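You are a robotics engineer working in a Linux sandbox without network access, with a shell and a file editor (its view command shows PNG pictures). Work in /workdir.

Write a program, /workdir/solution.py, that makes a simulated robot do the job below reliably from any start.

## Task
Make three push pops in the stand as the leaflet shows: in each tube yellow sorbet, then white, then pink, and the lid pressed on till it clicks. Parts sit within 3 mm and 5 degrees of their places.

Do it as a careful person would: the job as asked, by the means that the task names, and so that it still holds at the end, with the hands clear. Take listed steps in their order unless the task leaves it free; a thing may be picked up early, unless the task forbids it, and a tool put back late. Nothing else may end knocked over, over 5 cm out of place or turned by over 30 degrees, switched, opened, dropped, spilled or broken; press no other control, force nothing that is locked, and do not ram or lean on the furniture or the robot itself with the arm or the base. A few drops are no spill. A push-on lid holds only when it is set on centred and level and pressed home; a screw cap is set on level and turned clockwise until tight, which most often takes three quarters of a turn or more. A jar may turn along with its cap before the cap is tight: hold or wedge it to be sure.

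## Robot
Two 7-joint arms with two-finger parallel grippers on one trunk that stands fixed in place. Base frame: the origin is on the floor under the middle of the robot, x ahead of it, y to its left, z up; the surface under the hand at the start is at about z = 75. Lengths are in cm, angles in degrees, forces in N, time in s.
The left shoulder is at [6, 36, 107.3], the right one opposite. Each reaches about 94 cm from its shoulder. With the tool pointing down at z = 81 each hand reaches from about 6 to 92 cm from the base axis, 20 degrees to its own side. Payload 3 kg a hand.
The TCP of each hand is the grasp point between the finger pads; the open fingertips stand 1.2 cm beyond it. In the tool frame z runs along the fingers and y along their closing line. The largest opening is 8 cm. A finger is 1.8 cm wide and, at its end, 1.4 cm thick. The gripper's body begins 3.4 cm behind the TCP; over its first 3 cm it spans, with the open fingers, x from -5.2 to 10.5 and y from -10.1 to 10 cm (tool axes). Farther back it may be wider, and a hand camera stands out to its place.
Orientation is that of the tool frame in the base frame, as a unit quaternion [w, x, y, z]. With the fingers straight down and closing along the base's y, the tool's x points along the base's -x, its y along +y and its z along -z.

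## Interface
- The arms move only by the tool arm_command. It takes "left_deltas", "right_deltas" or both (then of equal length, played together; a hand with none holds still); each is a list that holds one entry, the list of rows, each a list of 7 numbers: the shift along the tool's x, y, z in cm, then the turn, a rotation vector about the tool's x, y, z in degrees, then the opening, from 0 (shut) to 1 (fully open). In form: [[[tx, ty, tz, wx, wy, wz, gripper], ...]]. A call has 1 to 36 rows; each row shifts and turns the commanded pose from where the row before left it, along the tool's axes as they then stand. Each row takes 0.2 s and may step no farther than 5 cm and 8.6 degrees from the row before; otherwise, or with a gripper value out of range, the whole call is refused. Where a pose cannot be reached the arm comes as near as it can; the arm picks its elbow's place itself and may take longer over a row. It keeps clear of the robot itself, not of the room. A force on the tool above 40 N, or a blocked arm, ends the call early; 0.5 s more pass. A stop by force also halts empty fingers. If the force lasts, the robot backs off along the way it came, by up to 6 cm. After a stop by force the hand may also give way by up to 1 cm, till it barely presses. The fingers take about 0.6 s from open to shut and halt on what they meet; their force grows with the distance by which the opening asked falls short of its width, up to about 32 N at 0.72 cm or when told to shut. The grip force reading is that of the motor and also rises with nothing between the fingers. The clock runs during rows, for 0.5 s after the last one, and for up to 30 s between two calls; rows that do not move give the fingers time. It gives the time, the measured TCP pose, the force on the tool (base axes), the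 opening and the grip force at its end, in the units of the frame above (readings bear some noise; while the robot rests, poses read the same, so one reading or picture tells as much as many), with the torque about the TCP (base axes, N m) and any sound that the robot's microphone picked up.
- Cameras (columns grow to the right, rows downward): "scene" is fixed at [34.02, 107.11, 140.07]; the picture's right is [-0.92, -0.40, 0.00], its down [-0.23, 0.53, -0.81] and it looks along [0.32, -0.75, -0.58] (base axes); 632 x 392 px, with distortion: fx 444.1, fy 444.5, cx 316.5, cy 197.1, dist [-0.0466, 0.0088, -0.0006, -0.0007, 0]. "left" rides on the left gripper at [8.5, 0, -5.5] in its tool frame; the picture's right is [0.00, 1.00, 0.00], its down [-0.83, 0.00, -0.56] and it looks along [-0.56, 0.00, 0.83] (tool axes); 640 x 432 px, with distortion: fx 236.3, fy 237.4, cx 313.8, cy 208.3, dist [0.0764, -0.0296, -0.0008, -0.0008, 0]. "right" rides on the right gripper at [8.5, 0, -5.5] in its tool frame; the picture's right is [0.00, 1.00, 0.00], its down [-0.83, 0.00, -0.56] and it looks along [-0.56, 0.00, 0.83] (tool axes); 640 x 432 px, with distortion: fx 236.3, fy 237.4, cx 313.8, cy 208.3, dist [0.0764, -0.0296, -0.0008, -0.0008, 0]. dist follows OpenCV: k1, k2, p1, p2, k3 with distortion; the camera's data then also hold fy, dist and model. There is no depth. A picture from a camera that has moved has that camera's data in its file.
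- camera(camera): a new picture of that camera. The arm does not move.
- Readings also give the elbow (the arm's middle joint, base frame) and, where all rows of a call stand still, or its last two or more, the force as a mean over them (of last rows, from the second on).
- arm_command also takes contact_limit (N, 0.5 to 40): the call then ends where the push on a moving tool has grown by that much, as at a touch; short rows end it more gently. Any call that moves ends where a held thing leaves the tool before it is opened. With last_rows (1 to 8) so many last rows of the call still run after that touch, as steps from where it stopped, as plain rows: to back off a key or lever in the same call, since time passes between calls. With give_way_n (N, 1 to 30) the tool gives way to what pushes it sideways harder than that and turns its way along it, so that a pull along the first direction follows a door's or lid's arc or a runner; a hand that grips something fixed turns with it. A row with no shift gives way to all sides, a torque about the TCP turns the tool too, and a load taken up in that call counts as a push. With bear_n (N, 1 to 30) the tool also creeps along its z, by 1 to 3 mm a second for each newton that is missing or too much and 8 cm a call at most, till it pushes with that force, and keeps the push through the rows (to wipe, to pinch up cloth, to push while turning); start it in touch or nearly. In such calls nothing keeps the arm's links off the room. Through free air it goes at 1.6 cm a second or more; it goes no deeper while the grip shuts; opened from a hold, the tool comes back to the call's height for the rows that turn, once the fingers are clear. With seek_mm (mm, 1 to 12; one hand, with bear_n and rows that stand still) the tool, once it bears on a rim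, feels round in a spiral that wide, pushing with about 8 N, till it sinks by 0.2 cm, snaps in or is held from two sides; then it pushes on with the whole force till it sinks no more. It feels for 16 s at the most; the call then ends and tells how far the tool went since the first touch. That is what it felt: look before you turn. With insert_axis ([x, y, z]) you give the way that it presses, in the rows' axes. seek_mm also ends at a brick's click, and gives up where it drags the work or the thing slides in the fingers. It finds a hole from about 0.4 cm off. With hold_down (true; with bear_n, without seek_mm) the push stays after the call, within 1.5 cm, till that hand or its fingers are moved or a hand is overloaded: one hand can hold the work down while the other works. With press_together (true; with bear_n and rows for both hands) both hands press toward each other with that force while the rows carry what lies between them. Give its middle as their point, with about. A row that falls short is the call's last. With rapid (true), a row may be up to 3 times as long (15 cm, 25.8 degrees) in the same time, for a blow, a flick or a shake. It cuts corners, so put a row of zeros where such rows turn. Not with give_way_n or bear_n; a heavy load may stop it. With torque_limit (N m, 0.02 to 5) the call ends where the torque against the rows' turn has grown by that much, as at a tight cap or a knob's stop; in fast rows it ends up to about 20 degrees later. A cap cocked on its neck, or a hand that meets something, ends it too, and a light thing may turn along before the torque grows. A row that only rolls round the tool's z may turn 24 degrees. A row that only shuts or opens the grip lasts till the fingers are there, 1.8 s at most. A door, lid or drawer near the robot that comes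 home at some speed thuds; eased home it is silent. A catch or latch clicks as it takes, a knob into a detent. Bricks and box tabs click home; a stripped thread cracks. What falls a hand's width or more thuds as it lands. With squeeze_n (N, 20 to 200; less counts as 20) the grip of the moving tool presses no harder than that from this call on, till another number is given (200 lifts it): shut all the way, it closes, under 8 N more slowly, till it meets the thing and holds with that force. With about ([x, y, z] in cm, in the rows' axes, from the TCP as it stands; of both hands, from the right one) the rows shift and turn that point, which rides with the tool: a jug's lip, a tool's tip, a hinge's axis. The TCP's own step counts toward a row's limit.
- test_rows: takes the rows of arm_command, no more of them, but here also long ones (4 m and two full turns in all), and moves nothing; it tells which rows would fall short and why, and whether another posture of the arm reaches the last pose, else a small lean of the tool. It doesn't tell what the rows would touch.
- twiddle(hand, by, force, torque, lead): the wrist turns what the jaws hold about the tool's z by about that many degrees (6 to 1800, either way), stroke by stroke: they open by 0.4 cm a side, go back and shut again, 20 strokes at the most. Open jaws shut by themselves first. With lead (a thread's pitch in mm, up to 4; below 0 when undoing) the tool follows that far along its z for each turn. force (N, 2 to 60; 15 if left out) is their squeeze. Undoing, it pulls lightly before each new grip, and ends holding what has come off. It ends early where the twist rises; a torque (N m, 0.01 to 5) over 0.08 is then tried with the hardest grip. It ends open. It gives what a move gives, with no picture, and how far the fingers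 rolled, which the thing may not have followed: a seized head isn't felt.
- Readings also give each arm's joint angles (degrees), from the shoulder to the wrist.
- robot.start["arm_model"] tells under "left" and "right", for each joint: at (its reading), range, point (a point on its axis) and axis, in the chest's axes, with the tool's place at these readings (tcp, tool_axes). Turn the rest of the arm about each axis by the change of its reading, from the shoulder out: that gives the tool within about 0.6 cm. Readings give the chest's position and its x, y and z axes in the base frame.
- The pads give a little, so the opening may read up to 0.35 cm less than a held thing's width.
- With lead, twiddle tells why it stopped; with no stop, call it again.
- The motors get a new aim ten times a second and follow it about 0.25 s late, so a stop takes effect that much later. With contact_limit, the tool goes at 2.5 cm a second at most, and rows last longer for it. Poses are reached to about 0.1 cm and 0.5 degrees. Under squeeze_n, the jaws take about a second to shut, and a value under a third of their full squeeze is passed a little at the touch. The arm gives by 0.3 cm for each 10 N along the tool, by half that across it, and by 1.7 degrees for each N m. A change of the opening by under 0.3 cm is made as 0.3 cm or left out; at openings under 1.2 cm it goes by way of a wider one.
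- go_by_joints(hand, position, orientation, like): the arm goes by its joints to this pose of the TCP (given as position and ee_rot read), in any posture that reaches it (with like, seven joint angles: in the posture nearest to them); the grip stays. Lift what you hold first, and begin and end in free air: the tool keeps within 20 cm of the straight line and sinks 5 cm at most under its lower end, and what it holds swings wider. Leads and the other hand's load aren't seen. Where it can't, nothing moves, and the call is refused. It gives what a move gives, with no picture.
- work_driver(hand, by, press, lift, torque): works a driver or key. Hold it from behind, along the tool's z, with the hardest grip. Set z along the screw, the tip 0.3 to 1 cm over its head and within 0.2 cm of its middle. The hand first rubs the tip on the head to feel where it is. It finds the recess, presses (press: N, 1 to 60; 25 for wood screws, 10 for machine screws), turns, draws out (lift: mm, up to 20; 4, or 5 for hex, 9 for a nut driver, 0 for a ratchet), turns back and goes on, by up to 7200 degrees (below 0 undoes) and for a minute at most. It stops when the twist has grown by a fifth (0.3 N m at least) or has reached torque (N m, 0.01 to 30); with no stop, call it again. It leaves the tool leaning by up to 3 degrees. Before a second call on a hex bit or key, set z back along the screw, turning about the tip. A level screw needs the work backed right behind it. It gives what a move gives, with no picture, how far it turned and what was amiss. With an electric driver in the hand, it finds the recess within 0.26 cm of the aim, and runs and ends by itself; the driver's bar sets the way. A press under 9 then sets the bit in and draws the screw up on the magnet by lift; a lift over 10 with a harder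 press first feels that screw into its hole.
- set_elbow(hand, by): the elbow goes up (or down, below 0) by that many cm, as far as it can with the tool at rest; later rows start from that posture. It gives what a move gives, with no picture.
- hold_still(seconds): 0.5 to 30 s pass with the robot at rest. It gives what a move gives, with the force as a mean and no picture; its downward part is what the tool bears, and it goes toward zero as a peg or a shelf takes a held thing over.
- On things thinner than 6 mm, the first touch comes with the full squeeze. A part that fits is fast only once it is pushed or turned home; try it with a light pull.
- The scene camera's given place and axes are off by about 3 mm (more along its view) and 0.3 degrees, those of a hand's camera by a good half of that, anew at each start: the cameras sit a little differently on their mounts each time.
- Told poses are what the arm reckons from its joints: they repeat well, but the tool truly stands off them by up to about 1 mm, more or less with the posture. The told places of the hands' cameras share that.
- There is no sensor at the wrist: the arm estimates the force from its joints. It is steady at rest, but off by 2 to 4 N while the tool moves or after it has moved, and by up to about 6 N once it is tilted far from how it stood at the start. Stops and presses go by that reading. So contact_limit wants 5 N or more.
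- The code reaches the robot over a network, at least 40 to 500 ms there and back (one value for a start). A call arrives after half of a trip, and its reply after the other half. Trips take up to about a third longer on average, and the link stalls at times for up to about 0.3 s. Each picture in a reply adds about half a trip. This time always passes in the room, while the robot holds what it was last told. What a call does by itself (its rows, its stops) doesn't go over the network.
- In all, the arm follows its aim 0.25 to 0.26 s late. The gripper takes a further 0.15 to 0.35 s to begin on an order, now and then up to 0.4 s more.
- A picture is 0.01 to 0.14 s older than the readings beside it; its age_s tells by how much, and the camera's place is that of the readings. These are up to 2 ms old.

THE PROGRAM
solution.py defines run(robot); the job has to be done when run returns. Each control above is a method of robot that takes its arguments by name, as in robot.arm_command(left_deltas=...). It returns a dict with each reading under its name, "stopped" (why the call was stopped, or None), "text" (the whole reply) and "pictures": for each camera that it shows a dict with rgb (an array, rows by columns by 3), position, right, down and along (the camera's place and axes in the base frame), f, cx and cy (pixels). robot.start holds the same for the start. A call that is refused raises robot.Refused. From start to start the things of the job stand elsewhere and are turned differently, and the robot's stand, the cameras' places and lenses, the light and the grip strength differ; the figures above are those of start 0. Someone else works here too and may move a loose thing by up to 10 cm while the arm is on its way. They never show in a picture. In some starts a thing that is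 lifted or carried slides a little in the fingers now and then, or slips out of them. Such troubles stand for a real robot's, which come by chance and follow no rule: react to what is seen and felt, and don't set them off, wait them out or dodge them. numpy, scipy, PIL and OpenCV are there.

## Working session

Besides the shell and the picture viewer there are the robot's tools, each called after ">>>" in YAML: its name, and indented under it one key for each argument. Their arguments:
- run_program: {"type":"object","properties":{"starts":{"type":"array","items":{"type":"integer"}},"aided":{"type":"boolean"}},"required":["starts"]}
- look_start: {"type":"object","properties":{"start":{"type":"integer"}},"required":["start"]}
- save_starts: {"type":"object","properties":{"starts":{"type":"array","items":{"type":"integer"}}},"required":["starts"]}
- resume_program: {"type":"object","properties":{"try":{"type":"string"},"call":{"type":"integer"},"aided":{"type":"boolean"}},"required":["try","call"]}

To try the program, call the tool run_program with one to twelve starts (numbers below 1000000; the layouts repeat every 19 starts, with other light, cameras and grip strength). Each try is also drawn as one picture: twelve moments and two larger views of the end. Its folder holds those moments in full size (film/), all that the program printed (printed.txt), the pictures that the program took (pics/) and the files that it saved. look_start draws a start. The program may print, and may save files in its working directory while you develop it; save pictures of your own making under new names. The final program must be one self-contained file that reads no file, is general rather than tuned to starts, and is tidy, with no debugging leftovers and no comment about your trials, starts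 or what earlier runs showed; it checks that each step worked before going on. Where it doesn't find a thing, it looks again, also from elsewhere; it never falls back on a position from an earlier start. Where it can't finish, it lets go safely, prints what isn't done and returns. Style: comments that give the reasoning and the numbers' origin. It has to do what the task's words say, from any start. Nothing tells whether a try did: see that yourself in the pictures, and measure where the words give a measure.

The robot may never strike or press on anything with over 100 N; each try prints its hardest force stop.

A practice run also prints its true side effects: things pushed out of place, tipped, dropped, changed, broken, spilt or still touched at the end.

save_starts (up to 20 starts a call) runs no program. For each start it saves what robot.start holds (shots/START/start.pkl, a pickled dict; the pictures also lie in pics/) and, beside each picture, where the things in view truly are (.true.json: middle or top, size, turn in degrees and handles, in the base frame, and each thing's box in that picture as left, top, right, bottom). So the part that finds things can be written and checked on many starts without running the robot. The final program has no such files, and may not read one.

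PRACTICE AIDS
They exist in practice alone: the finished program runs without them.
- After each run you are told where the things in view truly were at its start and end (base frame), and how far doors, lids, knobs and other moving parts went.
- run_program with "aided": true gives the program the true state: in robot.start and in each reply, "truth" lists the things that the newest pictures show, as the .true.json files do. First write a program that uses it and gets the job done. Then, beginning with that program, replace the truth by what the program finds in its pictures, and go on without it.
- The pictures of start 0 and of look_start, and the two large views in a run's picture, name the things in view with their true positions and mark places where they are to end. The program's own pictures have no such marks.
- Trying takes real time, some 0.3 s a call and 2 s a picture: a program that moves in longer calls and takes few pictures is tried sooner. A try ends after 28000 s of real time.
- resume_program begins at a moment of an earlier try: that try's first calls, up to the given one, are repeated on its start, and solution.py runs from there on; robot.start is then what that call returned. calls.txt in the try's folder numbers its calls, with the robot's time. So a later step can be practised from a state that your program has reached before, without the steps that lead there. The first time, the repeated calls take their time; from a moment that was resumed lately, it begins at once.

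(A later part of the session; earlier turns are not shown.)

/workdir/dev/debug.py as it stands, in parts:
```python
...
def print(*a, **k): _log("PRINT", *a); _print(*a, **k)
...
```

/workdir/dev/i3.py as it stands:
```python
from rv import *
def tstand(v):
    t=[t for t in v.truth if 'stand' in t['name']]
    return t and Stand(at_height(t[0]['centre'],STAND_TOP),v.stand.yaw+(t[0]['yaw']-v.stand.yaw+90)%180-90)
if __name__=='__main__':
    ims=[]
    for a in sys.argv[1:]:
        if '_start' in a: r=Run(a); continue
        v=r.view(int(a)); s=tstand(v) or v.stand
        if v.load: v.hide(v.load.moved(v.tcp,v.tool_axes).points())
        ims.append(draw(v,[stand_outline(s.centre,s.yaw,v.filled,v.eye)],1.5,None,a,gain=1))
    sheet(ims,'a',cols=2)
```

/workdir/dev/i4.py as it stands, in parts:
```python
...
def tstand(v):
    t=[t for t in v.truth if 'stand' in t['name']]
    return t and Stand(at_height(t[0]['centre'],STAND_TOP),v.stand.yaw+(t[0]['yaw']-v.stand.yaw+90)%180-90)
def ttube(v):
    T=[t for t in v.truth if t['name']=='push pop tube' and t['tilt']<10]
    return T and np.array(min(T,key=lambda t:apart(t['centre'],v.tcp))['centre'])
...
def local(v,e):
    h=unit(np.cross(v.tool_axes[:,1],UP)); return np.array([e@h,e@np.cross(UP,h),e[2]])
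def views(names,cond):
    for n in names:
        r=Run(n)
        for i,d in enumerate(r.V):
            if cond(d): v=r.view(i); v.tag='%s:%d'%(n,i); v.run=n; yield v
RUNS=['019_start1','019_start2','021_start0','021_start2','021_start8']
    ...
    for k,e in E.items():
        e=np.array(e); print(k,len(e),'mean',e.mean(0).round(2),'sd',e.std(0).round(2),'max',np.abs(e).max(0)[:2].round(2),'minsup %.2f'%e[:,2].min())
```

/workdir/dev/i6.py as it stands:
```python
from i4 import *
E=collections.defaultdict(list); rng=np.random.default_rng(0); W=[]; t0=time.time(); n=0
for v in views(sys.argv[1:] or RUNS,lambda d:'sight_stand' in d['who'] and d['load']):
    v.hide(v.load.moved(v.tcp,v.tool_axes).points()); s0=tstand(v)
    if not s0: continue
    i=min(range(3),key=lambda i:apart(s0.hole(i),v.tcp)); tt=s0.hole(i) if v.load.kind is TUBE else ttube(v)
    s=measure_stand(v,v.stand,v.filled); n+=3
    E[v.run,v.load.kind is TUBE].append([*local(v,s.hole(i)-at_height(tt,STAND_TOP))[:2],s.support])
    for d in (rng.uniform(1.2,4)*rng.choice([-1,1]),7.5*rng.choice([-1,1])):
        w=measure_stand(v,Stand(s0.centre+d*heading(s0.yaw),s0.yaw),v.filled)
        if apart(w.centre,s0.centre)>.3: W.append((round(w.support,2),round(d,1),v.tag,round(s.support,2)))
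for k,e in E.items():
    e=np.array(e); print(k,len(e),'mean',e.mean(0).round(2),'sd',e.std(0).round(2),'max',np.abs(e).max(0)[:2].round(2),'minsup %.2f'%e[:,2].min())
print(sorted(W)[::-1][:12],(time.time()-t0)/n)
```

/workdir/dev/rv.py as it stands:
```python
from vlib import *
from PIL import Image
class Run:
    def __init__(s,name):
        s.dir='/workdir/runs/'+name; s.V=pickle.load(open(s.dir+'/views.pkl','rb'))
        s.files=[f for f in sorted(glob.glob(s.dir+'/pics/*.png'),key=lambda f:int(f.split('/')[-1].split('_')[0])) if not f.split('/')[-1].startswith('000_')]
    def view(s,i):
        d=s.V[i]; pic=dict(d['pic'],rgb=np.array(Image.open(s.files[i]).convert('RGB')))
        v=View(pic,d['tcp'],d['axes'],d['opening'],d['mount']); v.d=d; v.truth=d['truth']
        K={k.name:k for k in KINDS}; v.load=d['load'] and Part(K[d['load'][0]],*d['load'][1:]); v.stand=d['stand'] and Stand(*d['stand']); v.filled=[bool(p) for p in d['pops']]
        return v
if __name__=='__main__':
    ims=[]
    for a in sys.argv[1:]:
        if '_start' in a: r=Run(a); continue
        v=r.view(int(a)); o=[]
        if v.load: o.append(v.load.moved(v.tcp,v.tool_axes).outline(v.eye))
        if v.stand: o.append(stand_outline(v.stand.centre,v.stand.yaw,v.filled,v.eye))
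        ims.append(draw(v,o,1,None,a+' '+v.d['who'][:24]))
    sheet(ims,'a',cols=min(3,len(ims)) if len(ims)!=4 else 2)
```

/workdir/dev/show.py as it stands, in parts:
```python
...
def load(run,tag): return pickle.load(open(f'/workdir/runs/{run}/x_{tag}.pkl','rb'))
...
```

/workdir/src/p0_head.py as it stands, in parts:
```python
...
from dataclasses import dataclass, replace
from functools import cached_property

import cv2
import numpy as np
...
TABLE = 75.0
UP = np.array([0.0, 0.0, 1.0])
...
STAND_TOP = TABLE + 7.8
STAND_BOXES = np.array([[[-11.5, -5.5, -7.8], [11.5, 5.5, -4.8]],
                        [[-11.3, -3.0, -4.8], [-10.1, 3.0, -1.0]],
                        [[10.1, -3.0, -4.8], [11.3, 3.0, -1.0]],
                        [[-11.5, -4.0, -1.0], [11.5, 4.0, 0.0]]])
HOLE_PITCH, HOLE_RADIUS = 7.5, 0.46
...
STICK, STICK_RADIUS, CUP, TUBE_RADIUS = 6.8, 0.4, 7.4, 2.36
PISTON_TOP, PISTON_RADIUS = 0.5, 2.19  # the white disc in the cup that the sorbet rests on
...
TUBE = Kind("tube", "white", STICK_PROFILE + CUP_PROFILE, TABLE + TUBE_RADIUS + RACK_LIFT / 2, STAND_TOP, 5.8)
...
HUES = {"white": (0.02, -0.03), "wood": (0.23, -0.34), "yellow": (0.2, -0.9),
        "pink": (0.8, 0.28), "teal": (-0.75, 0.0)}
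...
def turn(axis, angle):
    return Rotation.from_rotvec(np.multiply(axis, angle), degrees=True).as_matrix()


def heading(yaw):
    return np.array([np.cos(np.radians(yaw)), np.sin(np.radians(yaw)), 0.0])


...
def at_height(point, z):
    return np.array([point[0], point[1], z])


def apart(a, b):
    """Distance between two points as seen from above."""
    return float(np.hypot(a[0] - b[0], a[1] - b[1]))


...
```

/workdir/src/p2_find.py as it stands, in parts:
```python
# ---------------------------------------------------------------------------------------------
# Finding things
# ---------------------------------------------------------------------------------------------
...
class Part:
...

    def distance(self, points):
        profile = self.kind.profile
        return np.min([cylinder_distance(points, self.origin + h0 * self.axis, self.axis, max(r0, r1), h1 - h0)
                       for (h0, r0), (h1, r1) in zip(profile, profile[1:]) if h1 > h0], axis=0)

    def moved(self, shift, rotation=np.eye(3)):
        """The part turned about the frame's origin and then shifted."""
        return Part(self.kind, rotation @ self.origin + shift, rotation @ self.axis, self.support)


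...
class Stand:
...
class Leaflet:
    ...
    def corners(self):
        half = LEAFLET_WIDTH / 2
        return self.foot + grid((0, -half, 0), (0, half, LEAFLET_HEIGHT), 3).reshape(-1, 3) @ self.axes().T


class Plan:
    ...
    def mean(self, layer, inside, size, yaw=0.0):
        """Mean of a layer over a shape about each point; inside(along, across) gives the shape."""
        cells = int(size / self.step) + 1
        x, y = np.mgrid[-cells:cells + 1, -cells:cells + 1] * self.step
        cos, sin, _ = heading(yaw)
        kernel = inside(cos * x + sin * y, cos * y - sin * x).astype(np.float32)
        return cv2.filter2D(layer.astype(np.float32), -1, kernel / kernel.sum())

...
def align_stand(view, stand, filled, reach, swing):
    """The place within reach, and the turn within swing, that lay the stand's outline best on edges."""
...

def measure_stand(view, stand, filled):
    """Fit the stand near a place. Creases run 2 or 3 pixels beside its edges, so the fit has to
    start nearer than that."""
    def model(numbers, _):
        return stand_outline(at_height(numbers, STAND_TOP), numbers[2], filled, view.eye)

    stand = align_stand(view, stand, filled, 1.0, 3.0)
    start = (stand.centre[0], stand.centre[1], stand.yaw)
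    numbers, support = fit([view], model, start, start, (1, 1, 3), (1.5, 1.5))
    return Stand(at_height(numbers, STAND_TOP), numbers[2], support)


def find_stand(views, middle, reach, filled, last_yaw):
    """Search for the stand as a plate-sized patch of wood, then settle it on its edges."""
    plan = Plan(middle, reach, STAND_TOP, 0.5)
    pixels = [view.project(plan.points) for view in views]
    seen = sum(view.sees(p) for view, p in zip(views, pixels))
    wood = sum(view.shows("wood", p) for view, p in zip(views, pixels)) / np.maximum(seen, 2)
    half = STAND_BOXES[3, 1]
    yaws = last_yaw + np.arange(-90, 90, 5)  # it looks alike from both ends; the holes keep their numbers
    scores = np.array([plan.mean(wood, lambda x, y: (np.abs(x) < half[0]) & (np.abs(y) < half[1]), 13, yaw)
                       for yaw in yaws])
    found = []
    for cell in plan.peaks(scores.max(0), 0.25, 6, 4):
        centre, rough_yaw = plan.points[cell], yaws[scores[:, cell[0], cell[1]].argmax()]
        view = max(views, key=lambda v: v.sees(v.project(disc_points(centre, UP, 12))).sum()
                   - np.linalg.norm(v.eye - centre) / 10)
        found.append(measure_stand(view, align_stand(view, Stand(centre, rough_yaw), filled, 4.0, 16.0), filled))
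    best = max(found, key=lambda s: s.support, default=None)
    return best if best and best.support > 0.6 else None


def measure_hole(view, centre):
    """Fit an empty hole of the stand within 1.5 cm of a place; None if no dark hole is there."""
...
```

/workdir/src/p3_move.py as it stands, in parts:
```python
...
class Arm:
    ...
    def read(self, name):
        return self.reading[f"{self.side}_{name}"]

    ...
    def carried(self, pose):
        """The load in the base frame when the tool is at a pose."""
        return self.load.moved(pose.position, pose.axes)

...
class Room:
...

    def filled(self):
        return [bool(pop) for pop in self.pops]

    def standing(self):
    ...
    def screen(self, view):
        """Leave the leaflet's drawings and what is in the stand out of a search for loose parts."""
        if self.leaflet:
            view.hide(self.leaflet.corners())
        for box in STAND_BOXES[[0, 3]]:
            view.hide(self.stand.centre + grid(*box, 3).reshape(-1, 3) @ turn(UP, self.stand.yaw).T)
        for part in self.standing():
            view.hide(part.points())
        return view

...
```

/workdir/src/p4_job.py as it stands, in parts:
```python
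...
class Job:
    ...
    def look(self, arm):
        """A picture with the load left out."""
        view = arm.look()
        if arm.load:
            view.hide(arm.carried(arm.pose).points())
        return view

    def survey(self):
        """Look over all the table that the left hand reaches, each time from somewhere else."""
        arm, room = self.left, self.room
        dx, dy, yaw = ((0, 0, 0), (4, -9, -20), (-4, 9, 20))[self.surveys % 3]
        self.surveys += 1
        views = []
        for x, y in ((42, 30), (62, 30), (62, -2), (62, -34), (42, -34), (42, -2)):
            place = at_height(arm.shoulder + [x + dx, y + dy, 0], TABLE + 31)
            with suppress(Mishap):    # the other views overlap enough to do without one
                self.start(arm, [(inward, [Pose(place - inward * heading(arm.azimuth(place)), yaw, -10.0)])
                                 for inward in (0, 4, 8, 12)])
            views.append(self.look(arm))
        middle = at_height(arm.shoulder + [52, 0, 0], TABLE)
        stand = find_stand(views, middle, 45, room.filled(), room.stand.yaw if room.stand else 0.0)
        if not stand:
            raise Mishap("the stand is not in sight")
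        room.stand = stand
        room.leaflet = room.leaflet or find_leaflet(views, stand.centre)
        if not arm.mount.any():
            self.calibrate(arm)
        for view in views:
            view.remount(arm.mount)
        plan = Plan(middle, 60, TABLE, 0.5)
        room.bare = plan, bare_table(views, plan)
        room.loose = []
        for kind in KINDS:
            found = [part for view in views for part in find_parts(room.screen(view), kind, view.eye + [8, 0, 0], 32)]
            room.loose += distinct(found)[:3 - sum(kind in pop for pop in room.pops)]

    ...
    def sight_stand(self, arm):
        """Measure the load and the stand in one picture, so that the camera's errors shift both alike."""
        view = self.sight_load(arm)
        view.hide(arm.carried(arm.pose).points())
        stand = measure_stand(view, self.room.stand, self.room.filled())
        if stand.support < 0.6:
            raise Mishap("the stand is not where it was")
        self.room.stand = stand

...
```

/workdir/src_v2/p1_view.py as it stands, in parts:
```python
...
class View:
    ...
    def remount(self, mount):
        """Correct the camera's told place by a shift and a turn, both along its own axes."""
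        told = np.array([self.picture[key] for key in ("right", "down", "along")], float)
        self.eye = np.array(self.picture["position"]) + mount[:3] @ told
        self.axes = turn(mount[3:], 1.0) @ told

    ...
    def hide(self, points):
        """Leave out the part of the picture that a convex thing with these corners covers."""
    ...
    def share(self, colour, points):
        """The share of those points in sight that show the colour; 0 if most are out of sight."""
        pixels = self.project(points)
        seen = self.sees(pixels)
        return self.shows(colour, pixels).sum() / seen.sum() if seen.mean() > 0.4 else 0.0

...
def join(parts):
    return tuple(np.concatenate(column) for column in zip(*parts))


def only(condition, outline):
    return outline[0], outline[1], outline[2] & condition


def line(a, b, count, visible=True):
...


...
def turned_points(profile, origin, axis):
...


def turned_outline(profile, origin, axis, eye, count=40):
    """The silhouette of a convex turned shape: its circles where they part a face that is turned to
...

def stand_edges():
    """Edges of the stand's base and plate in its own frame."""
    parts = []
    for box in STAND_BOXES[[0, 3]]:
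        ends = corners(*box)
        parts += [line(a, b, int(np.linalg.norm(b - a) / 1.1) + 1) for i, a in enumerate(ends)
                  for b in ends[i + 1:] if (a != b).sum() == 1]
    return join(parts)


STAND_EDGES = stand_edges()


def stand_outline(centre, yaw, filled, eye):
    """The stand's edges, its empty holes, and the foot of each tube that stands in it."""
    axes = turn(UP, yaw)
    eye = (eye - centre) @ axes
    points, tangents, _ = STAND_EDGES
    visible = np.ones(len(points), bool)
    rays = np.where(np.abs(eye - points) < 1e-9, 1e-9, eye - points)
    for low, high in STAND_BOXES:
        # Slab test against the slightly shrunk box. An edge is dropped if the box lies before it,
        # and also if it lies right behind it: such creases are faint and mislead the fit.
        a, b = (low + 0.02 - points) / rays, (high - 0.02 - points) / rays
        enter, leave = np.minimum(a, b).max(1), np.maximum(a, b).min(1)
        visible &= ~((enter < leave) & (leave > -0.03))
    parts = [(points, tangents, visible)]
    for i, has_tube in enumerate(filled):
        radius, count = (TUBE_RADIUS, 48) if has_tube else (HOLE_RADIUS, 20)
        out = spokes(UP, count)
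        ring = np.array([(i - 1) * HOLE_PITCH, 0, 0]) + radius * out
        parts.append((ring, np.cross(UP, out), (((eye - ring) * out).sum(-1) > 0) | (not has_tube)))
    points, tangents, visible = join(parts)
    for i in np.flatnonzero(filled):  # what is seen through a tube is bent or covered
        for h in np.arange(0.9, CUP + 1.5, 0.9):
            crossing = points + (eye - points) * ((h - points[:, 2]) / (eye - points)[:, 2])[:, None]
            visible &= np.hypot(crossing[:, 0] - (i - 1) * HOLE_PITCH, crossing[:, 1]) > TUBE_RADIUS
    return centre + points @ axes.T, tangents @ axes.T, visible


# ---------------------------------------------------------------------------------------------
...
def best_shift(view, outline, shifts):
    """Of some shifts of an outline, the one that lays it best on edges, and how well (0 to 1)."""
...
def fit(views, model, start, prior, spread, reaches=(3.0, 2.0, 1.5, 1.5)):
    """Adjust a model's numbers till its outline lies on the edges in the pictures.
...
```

View /workdir/view/a.png

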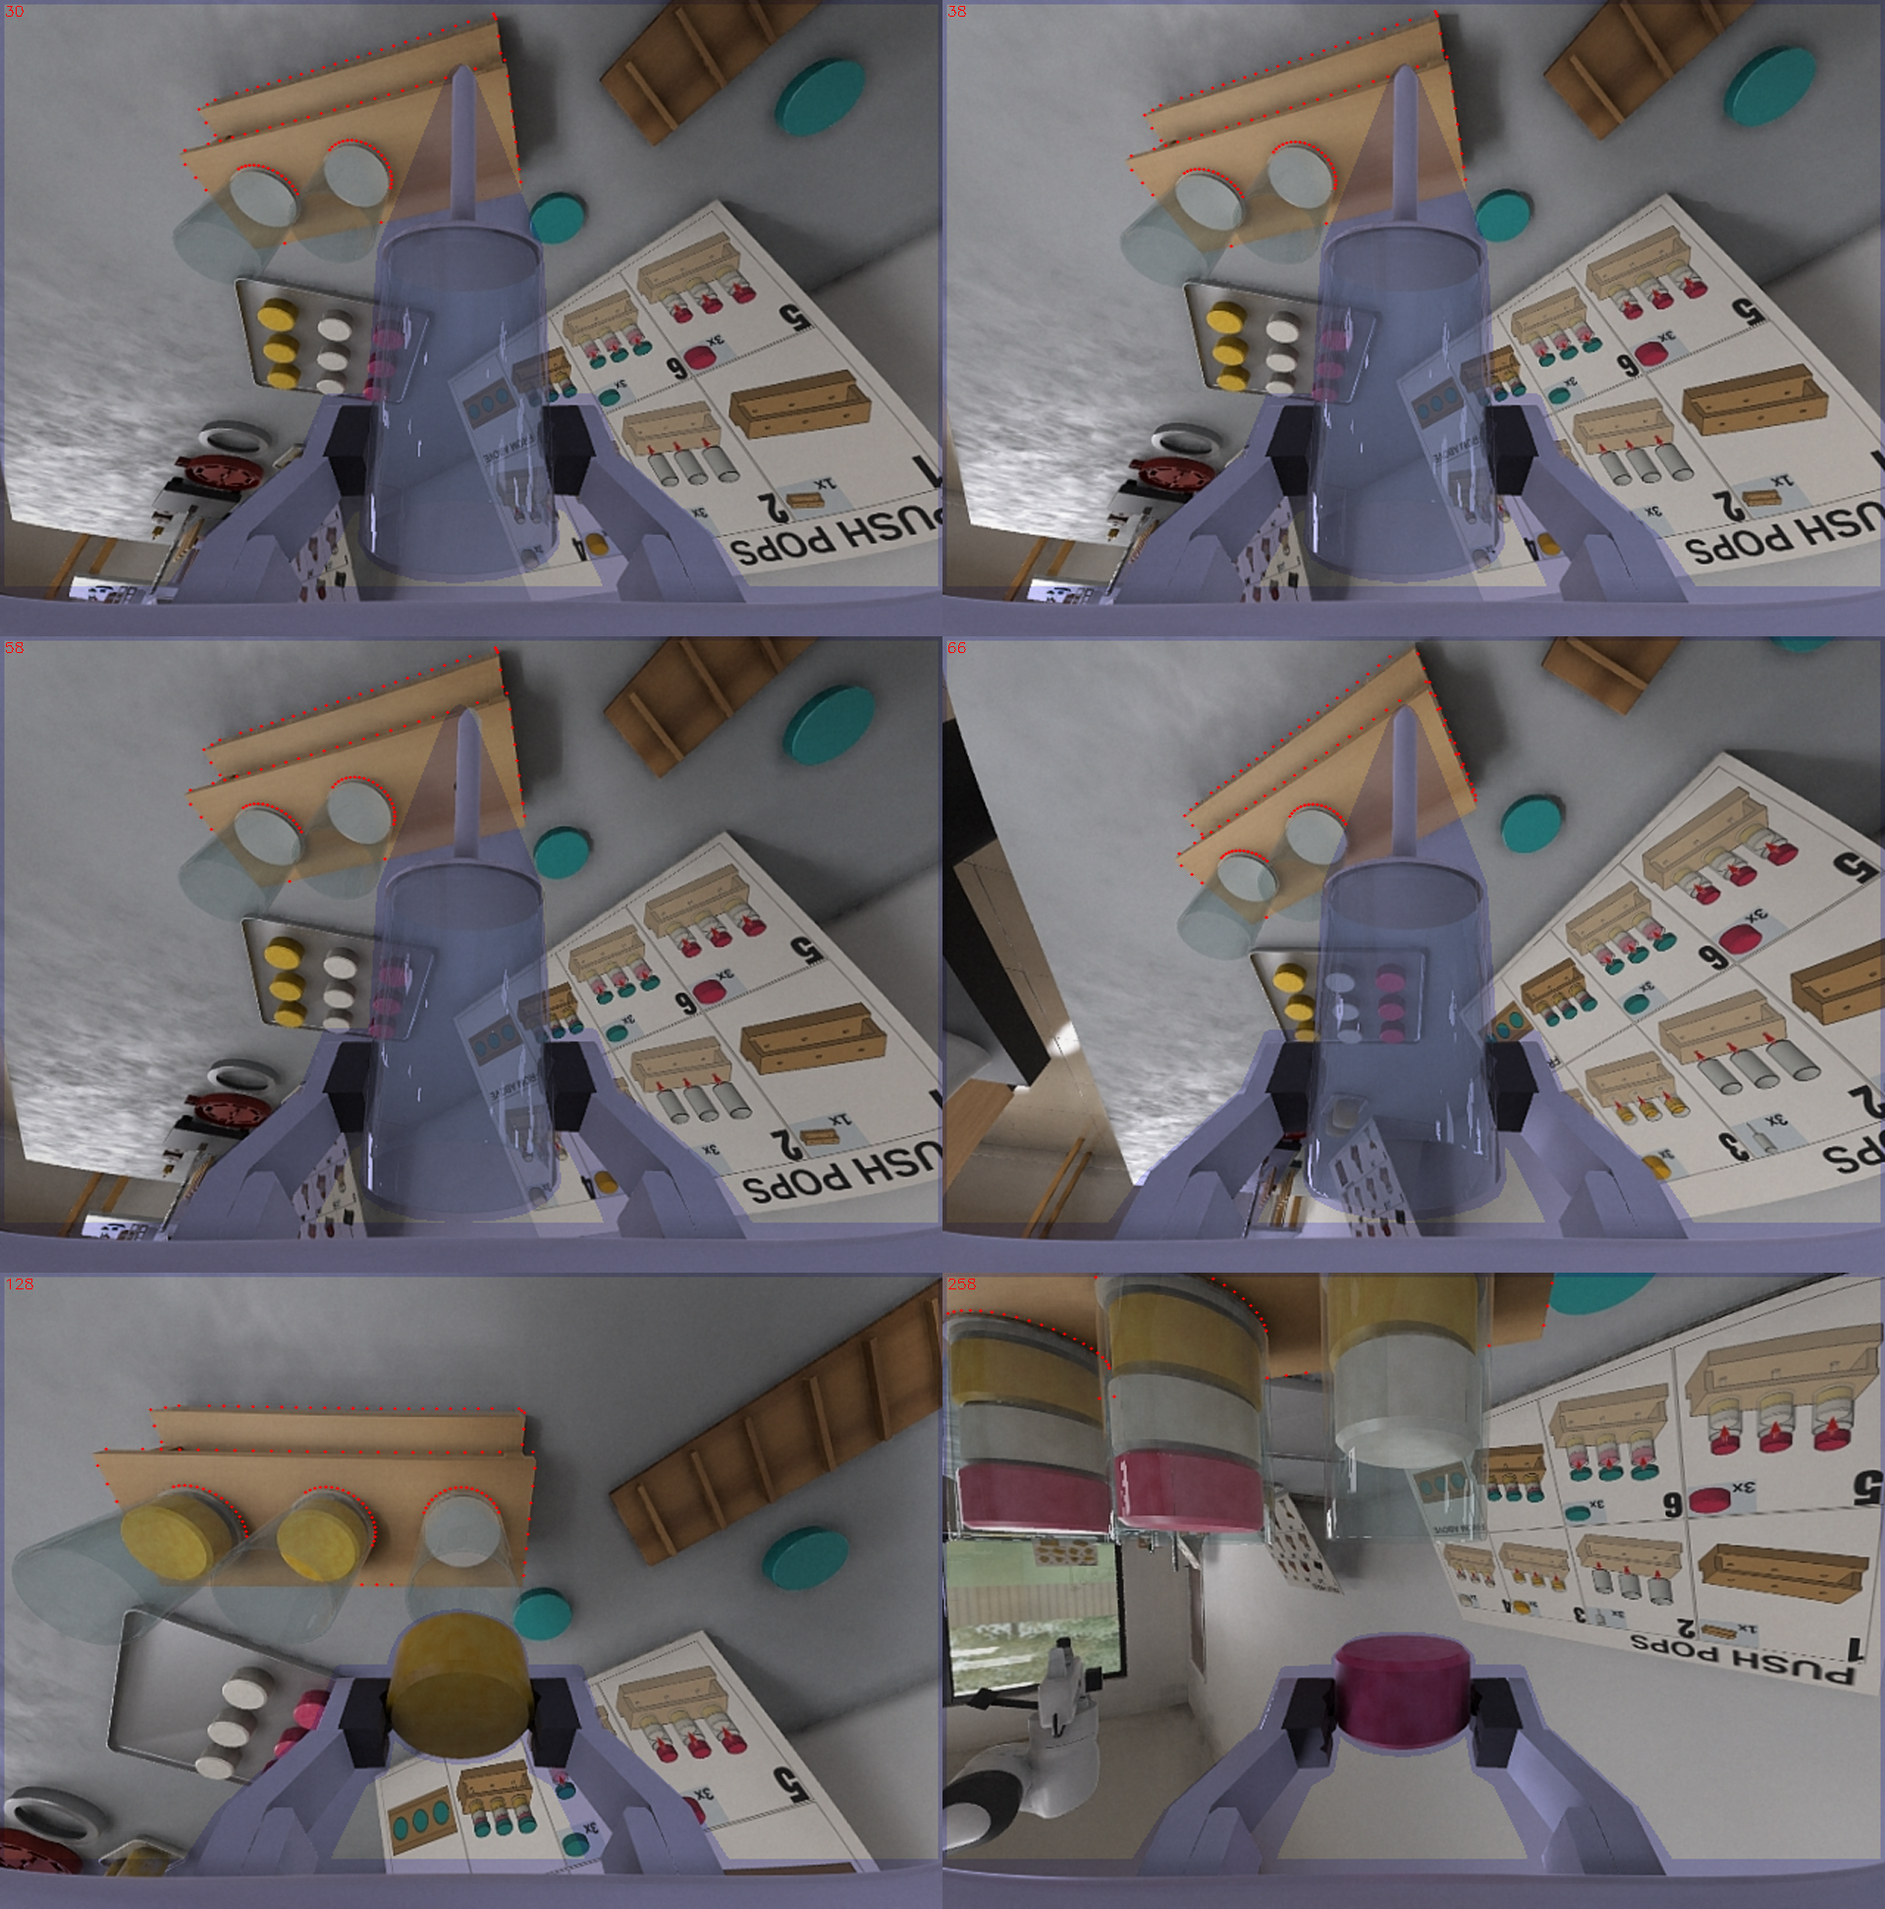

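```bash
cd /workdir && cp -r src src_v3 && python3 - <<'E'
import re
p='src/p1_view.py'; s=open(p).read()
a=s.index('def stand_edges():'); b=s.index('# ---------------------------------------------------------------------------------------------\n# Fitting outlines')
s=s[:a]+'''def stand_edges():
    """Edges of the stand's base and plate in its own frame: points, tangents, and for each point
    the two faces that meet there, as their outward normals times their widths."""
    parts = []
    for box in STAND_BOXES[[0, 3]]:
        ends, size = corners(*box), box[1] - box[0]
        for a, b in combinations(ends, 2):
            if (a != b).sum() == 1:
                points, tangents, _ = line(a, b, int(np.linalg.norm(b - a) / 0.7) + 1)
                level = np.flatnonzero(a == b)
                faces = np.diag(np.sign(a - box.mean(0)))[level] * size[level[::-1], None]
                parts.append((points, tangents, np.tile(faces, (len(points), 1, 1))))
    return join(parts)


STAND_EDGES = stand_edges()


def stand_outline(centre, yaw, fills, eye):
    """The stand's silhouette edges and its empty holes. fills tells how high the piston and the
    sorbet stand over each hole; a tube's clear wall hides nothing."""
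    axes = turn(UP, yaw)
    eye = (eye - centre) @ axes
    points, tangents, faces = STAND_EDGES
    rays = np.where(np.abs(eye - points) < 1e-9, 1e-9, eye - points)
    # The angle that each face takes up. If it is under 0.02 (5 pixels), its two edges are confused.
    widths = (faces * rays[:, None]).sum(-1) / (rays * rays).sum(-1, keepdims=True)
    visible = (widths.max(1) > 0.02) & (widths.min(1) < 0)
    for low, high in STAND_BOXES:     # slab test against the slightly shrunk box
        a, b = (low + 0.02 - points) / rays, (high - 0.02 - points) / rays
        enter, leave = np.minimum(a, b).max(1), np.maximum(a, b).min(1)
        visible &= (enter > leave) | (leave < 0)
    holes = np.outer([-1, 0, 1], [HOLE_PITCH, 0, 0])
    for hole, fill in zip(holes, fills):
        for h in np.arange(fill, 0, -1.0):
            crossing = points + rays * ((h - points[:, 2]) / rays[:, 2])[:, None]
            visible &= np.linalg.norm((crossing - hole)[:, :2], axis=-1) > TUBE_RADIUS + 0.3
    rims = [only(fill == 0, turned_outline(((0.0, HOLE_RADIUS),), hole, UP, eye, count=20))
            for hole, fill in zip(holes, fills)]
    points, tangents, visible = join([(points, tangents, visible), *rims])
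    return centre + points @ axes.T, tangents @ axes.T, visible


'''+s[b:]
open(p,'w').write(s)
p='src/p0_head.py'; s=open(p).read()
s=s.replace("from functools import cached_property\n","from functools import cached_property\nfrom itertools import combinations\n")
open(p,'w').write(s)
p='src/p2_find.py'; s=open(p).read()
s=s.replace('filled','fills')
s=s.replace('''    def distance(self, points):
        profile = self.kind.profile''','''    def hide_in(self, view):
        """Leave it out of a picture, band by band, since a tube is not convex."""
        for band in zip(self.kind.profile, self.kind.profile[1:]):
            view.hide(turned_points(band, self.origin, self.axis))

    def distance(self, points):
        profile = self.kind.profile''')
open(p,'w').write(s)
p='src/p3_move.py'; s=open(p).read()
s=s.replace('''    def filled(self):
        return [bool(pop) for pop in self.pops]
''','''    def fills(self):
        """How high over each hole the view is blocked: by the piston, the sorbet or the lid."""
        return [0.0 if not pop else PISTON_TOP if pop[-1] is TUBE else pop[-1].seat + pop[-1].height - STAND_TOP
                for pop in self.pops]
''')
s=s.replace("            view.hide(part.points())\n","            part.hide_in(view)\n")
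open(p,'w').write(s)
p='src/p4_job.py'; s=open(p).read()
s=s.replace('filled()','fills()').replace("view.hide(arm.carried(arm.pose).points())","arm.carried(arm.pose).hide_in(view)")
open(p,'w').write(s)
p='dev/rv.py'; s=open(p).read()
s=s.replace("v.filled=[bool(p) for p in d['pops']]","rm=Room(); rm.pops=[[K[n] for n in p] for p in d['pops']]; v.filled=rm.fills()")
open(p,'w').write(s)
for p in ('dev/i3.py','dev/i6.py'):
    s=open(p).read().replace("v.hide(v.load.moved(v.tcp,v.tool_axes).points())","v.load.moved(v.tcp,v.tool_axes).hide_in(v)"); open(p,'w').write(s)
E
cd dev && time python3 i6.py
```

```text
('019_start1', False) 4 mean [ 0.01 -0.01  0.75] sd [0.03 0.06 0.04] max [0.05 0.08] minsup 0.70
('019_start2', False) 6 mean [0.   0.02 0.61] sd [0.09 0.05 0.09] max [0.13 0.13] minsup 0.50
('021_start0', True) 6 mean [0.1  0.02 0.86] sd [0.07 0.04 0.03] max [0.15 0.08] minsup 0.82
('021_start0', False) 32 mean [0.1  0.03 0.82] sd [0.09 0.07 0.16] max [0.5  0.18] minsup 0.00
('021_start2', True) 4 mean [-0.08 -0.14  0.86] sd [0.05 0.02 0.05] max [0.16 0.16] minsup 0.78
('021_start2', False) 24 mean [-0.06 -0.06  0.77] sd [0.06 0.06 0.05] max [0.17 0.15] minsup 0.69
('021_start8', True) 4 mean [-0.04  0.03  0.88] sd [0.02 0.03 0.06] max [0.06 0.07] minsup 0.79
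('021_start8', False) 22 mean [ 0.05 -0.01  0.81] sd [0.05 0.04 0.05] max [0.15 0.1 ] minsup 0.70
[(0.83, np.float64(7.5), '021_start8:103', 0.83), (0.67, np.float64(7.5), '021_start8:14', 0.92), (0.66, np.float64(7.5), '021_start8:23', 0.92), (0.65, np.float64(-2.2), '021_start2:88', 0.89), (0.62, np.float64(7.5), '021_start0:259', 0.95), (0.6, np.float64(1.2), '021_start8:123', 0.9), (0.59, np.float64(7.5), '021_start0:241', 0.96), (0.57, np.float64(-7.5), '021_start0:211', 0.86), (0.56, np.float64(3.9), '021_start0:259', 0.95), (0.56, np.float64(3.8), '021_start0:242', 0.94), (0.55, np.float64(7.5), '021_start0:242', 0.94), (0.55, np.float64(-7.5), '021_start2:96', 0.69)] 0.04668796218298619
real	0m14.619s
user	0m14.686s
sys	0m0.128s
```

```bash
cd /workdir/dev && cat > i7.py <<'E'
from i4 import *
for v in views(['019_start2','021_start0'],lambda d:'sight_stand' in d['who'] and d['load']):
    v.load.moved(v.tcp,v.tool_axes).hide_in(v); s=measure_stand(v,v.stand,v.filled)
    if s.support<.72: print(v.tag,round(s.support,2),v.load.kind.name,v.filled)
E
python3 i7.py; python3 - <<'E'
s=open('i3.py').read().replace("1.5,None","1,None").replace("cols=2","cols=3"); open('i3.py','w').write(s)
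E
```

```text
019_start2:33 0.56 yellow sorbet [0.5, 0.5, 0.5]
019_start2:34 0.5 yellow sorbet [0.5, 0.5, 0.5]
019_start2:40 0.54 yellow sorbet [2.6500000000000057, 0.5, 0.5]
019_start2:41 0.57 yellow sorbet [2.6500000000000057, 0.5, 0.5]
019_start2:48 0.71 yellow sorbet [2.6500000000000057, 2.6500000000000057, 0.5]
021_start0:258 0.0 pink sorbet [6.950000000000003, 6.950000000000003, 4.800000000000011]
```

```bash
cd /workdir/dev && python3 i3.py 019_start2 34 41 021_start8 103
```

```text
(no output)
```

View /workdir/view/a.png

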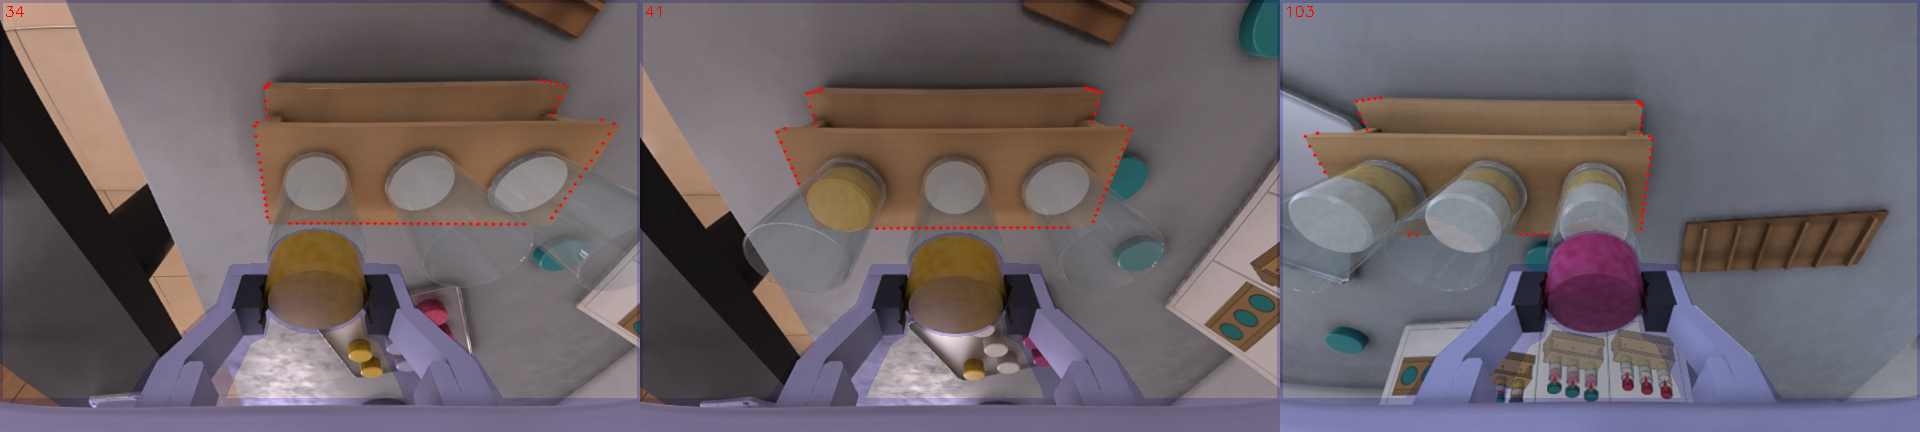

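```bash
cd /workdir/dev && cat > i8.py <<'E'
from i4 import *
import vlib,copy
src=open('/workdir/src/p1_view.py').read()
a=src.index('def stand_outline'); b=src.index('# ------',a); base=src[a:b]
def mk(thin,behind):
    t=base.replace('widths.max(1) > 0.02','widths.max(1) > %g'%thin)
    if behind: t=t.replace('(enter > leave) | (leave < 0)','(enter > leave)')
    g=dict(vlib.__dict__); exec(t,g); return g['stand_outline']
def tint(v,kh,kl):
    w=copy.copy(v); w.rgb=np.ascontiguousarray(np.dstack([v.hue*kh,v.shade*kl]).astype(np.float32)); return w
def wood(v,k):
    w=copy.copy(v); d=np.array(HUES['wood']); x=np.clip(v.hue@d/(d@d),-0.1,1.0); w.rgb=np.ascontiguousarray(np.dstack([x*k]*3).astype(np.float32)); return w
VAR={'thin rgb':(mk(.02,0),lambda v:v),'all rgb':(mk(0,0),lambda v:v),'hue':(mk(0,1),lambda v:tint(v,150,0)),'wood':(mk(0,1),lambda v:wood(v,50))}
E=collections.defaultdict(list); W=collections.defaultdict(list)
for v in views(RUNS,lambda d:'sight_stand' in d['who'] and d['load']):
    v.load.moved(v.tcp,v.tool_axes).hide_in(v); s0=tstand(v)
    if not s0 or v.tag.endswith('0:258'): continue
    i=min(range(3),key=lambda i:apart(s0.hole(i),v.tcp)); tt=s0.hole(i) if v.load.kind is TUBE else ttube(v)
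    for name,(f,g) in VAR.items():
        vlib.stand_outline=f; w=g(v); s=measure_stand(w,v.stand,v.filled)
        E[name,v.run].append([*local(v,s.hole(i)-at_height(tt,STAND_TOP))[:2],s.support])
        for d in (2.5,-7.5,7.5):
            x=measure_stand(w,Stand(s0.centre+d*heading(s0.yaw),s0.yaw),v.filled)
            if apart(x.centre,s0.centre)>.3: W[name].append(round(x.support,2))
for k,e in sorted(E.items()):
    e=np.array(e); print(k,len(e),'mean',e.mean(0).round(2),'sd',e.std(0).round(2),'max',np.abs(e).max(0)[:2].round(2),'minsup %.2f'%e[:,2].min())
for k,w in W.items(): print(k,sorted(w)[::-1][:8])
E
python3 i8.py
```

```text
('all rgb', '019_start1') 4 mean [ 0.02 -0.01  0.84] sd [0.03 0.06 0.02] max [0.07 0.08] minsup 0.81
('all rgb', '019_start2') 6 mean [-0.06  0.05  0.76] sd [0.06 0.07 0.07] max [0.16 0.15] minsup 0.65
('all rgb', '021_start0') 37 mean [0.11 0.03 0.8 ] sd [0.09 0.07 0.08] max [0.43 0.17] minsup 0.59
('all rgb', '021_start2') 28 mean [-0.07 -0.07  0.87] sd [0.05 0.07 0.03] max [0.16 0.16] minsup 0.81
('all rgb', '021_start8') 26 mean [ 0.03 -0.01  0.87] sd [0.05 0.03 0.03] max [0.1 0.1] minsup 0.79
('hue', '019_start1') 4 mean [-0.01  0.01  0.71] sd [0.03 0.05 0.03] max [0.05 0.07] minsup 0.66
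('hue', '019_start2') 6 mean [-0.14  0.01  0.44] sd [0.1  0.09 0.08] max [0.25 0.15] minsup 0.36
('hue', '021_start0') 37 mean [0.1  0.05 0.81] sd [0.06 0.07 0.04] max [0.23 0.15] minsup 0.73
('hue', '021_start2') 28 mean [-0.12 -0.08  0.69] sd [0.07 0.06 0.07] max [0.28 0.16] minsup 0.59
('hue', '021_start8') 26 mean [ 0.01 -0.01  0.79] sd [0.04 0.04 0.03] max [0.07 0.1 ] minsup 0.74
('thin rgb', '019_start1') 4 mean [ 0.01 -0.01  0.75] sd [0.03 0.06 0.04] max [0.05 0.08] minsup 0.70
('thin rgb', '019_start2') 6 mean [0.   0.02 0.61] sd [0.09 0.05 0.09] max [0.13 0.13] minsup 0.50
('thin rgb', '021_start0') 37 mean [0.09 0.03 0.85] sd [0.05 0.06 0.05] max [0.17 0.15] minsup 0.74
('thin rgb', '021_start2') 28 mean [-0.06 -0.07  0.78] sd [0.06 0.06 0.06] max [0.17 0.16] minsup 0.69
('thin rgb', '021_start8') 26 mean [ 0.04 -0.01  0.82] sd [0.06 0.04 0.06] max [0.15 0.1 ] minsup 0.70
('wood', '019_start1') 4 mean [-0.01  0.01  0.78] sd [0.03 0.06 0.04] max [0.05 0.07] minsup 0.74
('wood', '019_start2') 6 mean [-0.14  0.    0.52] sd [0.1  0.06 0.09] max [0.25 0.1 ] minsup 0.41
('wood', '021_start0') 37 mean [0.1  0.05 0.86] sd [0.06 0.07 0.04] max [0.23 0.15] minsup 0.68
('wood', '021_start2') 28 mean [-0.13 -0.08  0.75] sd [0.06 0.06 0.05] max [0.28 0.17] minsup 0.65
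('wood', '021_start8') 26 mean [ 0.01 -0.01  0.84] sd [0.04 0.04 0.05] max [0.07 0.1 ] minsup 0.68
thin rgb [0.88, 0.83, 0.79, 0.7, 0.68, 0.67, 0.66, 0.64]
all rgb [0.82, 0.78, 0.74, 0.7, 0.69, 0.69, 0.69, 0.68]
hue [0.56, 0.55, 0.54, 0.53, 0.53, 0.53, 0.52, 0.52]
wood [0.58, 0.58, 0.58, 0.58, 0.57, 0.57, 0.57, 0.57]
```

```bash
cd /workdir/dev && cat > i9.py <<'E'
from i4 import *
import vlib,copy
src=open('/workdir/src/p1_view.py').read()
a=src.index('def stand_outline'); b=src.index('# ------',a); base=src[a:b]
def mk(thin):
    t=base.replace('widths.max(1) > 0.02','widths.max(1) > %g'%thin)
    g=dict(vlib.__dict__); exec(t,g); return g['stand_outline']
ALL=mk(0)
def ver(v,s):
    P,T,vis=ALL(s.centre,s.yaw,v.filled,v.eye); L=np.abs(T@heading(s.yaw))>.7
    return min(best_shift(v,(P,T,vis&g),np.zeros((1,3)))[1] for g in (L,~L))
def woodv(v,s):
    # plate margin
    side=np.sign((v.eye-s.centre)@heading(s.yaw+90))
    P=s.centre+np.array([[x,side*y,0] for x in (-10.9,-10.3,-9.7,9.7,10.3,10.9) for y in (2.4,2.9,3.4)])@turn(UP,s.yaw).T
    return v.share('wood',P)
E=collections.defaultdict(list); W=[];G=[]
for v in views(RUNS,lambda d:'sight_stand' in d['who'] and d['load']):
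    v.load.moved(v.tcp,v.tool_axes).hide_in(v); s0=tstand(v)
    if not s0 or v.tag.endswith('0:258'): continue
    i=min(range(3),key=lambda i:apart(s0.hole(i),v.tcp)); tt=s0.hole(i) if v.load.kind is TUBE else ttube(v)
    for th in (.01,.014,.017,.02):
        vlib.stand_outline=mk(th); s=measure_stand(v,v.stand,v.filled)
        E[th].append([*local(v,s.hole(i)-at_height(tt,STAND_TOP))[:2],s.support])
    G.append((round(ver(v,s),2),round(woodv(v,s),2),round(s.support,2),v.tag))
    for d in (2.0,-7.5,7.5,2j,-2j):
        d=complex(d); x=measure_stand(v,Stand(s0.centre+d.real*heading(s0.yaw)+d.imag*heading(s0.yaw+90),s0.yaw),v.filled)
        if apart(x.centre,s0.centre)>.3: W.append((round(ver(v,x),2),round(woodv(v,x),2),round(x.support,2),d,v.tag))
for k,e in sorted(E.items()):
    e=np.array(e); print(k,len(e),'mean',e.mean(0).round(2),'sd',e.std(0).round(3),'max',np.abs(e).max(0)[:2].round(2),'minsup %.2f'%e[:,2].min())
f=lambda L:' '.join(str(tuple(str(x) for x in t)).replace("'",'') for t in L)
print('true',f(sorted(G)[:6])); print('true wood',f(sorted(G,key=lambda g:g[1])[:6])); print('wrong',f(sorted(W,key=lambda w:-w[0])[:8])); print('wrong wood',f(sorted([w for w in W if w[1]>.8],key=lambda w:-w[2])[:8]))
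E
python3 i9.py
```

```text
0.01 101 mean [ 0.03 -0.01  0.84] sd [0.089 0.072 0.053] max [0.36 0.16] minsup 0.64
0.014 101 mean [ 0.03 -0.01  0.81] sd [0.089 0.071 0.071] max [0.36 0.16] minsup 0.54
0.017 101 mean [ 0.03 -0.01  0.8 ] sd [0.083 0.07  0.079] max [0.17 0.16] minsup 0.50
0.02 101 mean [ 0.03 -0.01  0.8 ] sd [0.083 0.07  0.08 ] max [0.17 0.16] minsup 0.50
true (0.0, 0.0, 0.95, 021_start0:259) (0.54, 1.0, 0.5, 019_start2:34) (0.54, 1.0, 0.57, 019_start2:41) (0.57, 1.0, 0.56, 019_start2:33) (0.59, 1.0, 0.82, 021_start0:66) (0.68, 1.0, 0.84, 021_start0:30)
true wood (0.0, 0.0, 0.95, 021_start0:259) (0.77, 1.0, 0.75, 019_start1:33) (0.74, 1.0, 0.7, 019_start1:34) (0.82, 1.0, 0.81, 019_start1:40) (0.8, 1.0, 0.76, 019_start1:41) (0.57, 1.0, 0.56, 019_start2:33)
wrong (0.81, 0.75, 0.77, (-0-2j), 021_start0:259) (0.69, 1.0, 0.7, (-0-2j), 021_start0:242) (0.64, 1.0, 0.64, (-0-2j), 021_start0:241) (0.54, 1.0, 0.67, (7.5+0j), 021_start8:14) (0.54, 1.0, 0.57, (7.5+0j), 021_start8:31) (0.52, 1.0, 0.46, (-0-2j), 021_start0:210) (0.5, 1.0, 0.66, (7.5+0j), 021_start8:23) (0.49, 0.44, 0.54, (-0-2j), 021_start0:184)
wrong wood (0.21, 1.0, 0.88, (-7.5+0j), 021_start0:241) (0.35, 1.0, 0.83, (7.5+0j), 021_start8:103) (0.25, 1.0, 0.79, (-7.5+0j), 021_start0:232) (0.17, 1.0, 0.7, (-7.5+0j), 021_start0:242) (0.69, 1.0, 0.7, (-0-2j), 021_start0:242) (0.54, 1.0, 0.67, (7.5+0j), 021_start8:14) (0.5, 1.0, 0.66, (7.5+0j), 021_start8:23) (0.18, 0.83, 0.65, 2j, 021_start8:123)
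```

```bash
cd /workdir && python3 - <<'E'
p='src/p1_view.py'; s=open(p).read()
s=s.replace('''def stand_outline(centre, yaw, fills, eye):
    """The stand's silhouette edges and its empty holes. fills tells how high the piston and the
    sorbet stand over each hole; a tube's clear wall hides nothing."""''','''def stand_outline(centre, yaw, fills, eye, least_face=0.02):
    """The stand's silhouette and its empty holes. fills tells how high the view is blocked over
    each hole. The two edges of a face that looks under 5 pixels (0.02 rad) wide are easily
    confused, so they are left out."""''')
s=s.replace('''    # The angle that each face takes up. If it is under 0.02 (5 pixels), its two edges are confused.
''','').replace("widths.max(1) > 0.02","widths.max(1) > least_face")
open(p,'w').write(s)
p='src/p2_find.py'; s=open(p).read()
a=s.index('def measure_stand'); b=s.index('def find_stand')
s=s[:a]+'''def measure_stand(view, stand, fills):
    """Fit the stand within 1 cm of a place. Its long edges also match when it has been moved along
    them, so its support is that of its long or its short edges, whichever is less."""
    def model(numbers, _):
        return stand_outline(at_height(numbers, STAND_TOP), numbers[2], fills, view.eye)

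    stand = align_stand(view, stand, fills, 1.0, 3.0)
    start = (stand.centre[0], stand.centre[1], stand.yaw)
    (*centre, yaw), _ = fit([view], model, start, start, (1, 1, 3), (1.5, 1.5))
    outline = stand_outline(at_height(centre, STAND_TOP), yaw, fills, view.eye, least_face=0.0)
    long = np.abs(outline[1] @ heading(yaw)) > 0.7
    support = min(best_shift(view, only(edges, outline), np.zeros((1, 3)))[1] for edges in (long, ~long))
    return Stand(at_height(centre, STAND_TOP), yaw, support)


'''+s[b:]
s=s.replace("best.support > 0.6 else None\n\n\ndef measure_hole","best.support > 0.45 else None\n\n\ndef measure_hole")
open(p,'w').write(s)
p='src/p4_job.py'; s=open(p).read()
s=s.replace("if stand.support < 0.6:","if stand.support < 0.45:")
open(p,'w').write(s)
E
cd dev && cat > j1.py <<'E'
# find_stand and calibration on the survey views of the runs
from i4 import *
for n in sys.argv[1:]:
    r=Run(n); idx=[i for i,d in enumerate(r.V) if d['who'].startswith('look<survey')]
    out=[]
    for k in range(0,len(idx)-5,6):
        V=[r.view(i) for i in idx[k:k+6]]
        for v in V:
            if v.load: v.load.moved(v.tcp,v.tool_axes).hide_in(v)
        T=[t for v in V for t in v.truth or [] if 'stand' in t['name']]
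        s=find_stand(V,np.array([58,36,TABLE]),45,V[0].filled,0.0)
        out.append('%s'%('None' if not s else '%.2f/%.2f'%(apart(s.centre,T[-1]['centre']),s.support)))
        if k==0: s0=s
    C=[r.view(i) for i,d in enumerate(r.V) if d['who'].startswith('calibrate')][:3]
    def model(numbers, view):
        view.remount(numbers[3:]); return stand_outline(at_height(numbers, STAND_TOP), numbers[2], [0,0,0], view.eye)
    start=np.r_[s0.centre[:2],s0.yaw,np.zeros(6)]
    nb,sup=fit(C, model, start, start, (1, 1, 2) + (0.2,) * 6, (6, 4, 3, 2, 1.5, 1.5))
    T=[t for t in C[0].truth if 'stand' in t['name']][0]
    print(n,*out,'\n   cal',(nb[:2]-T['centre'][:2]).round(2),nb[3:].round(2),'%.2f'%sup,'old',r.V[12]['mount'].round(2))
E
python3 j1.py 019_start1 019_start2 021_start0 021_start2 021_start8 2>&1 | tail -20
```

```text
Traceback (most recent call last):
  File "/workdir/dev/j1.py", line 17, in <module>
    start=np.r_[s0.centre[:2],s0.yaw,np.zeros(6)]
                ^^
NameError: name 's0' is not defined
```

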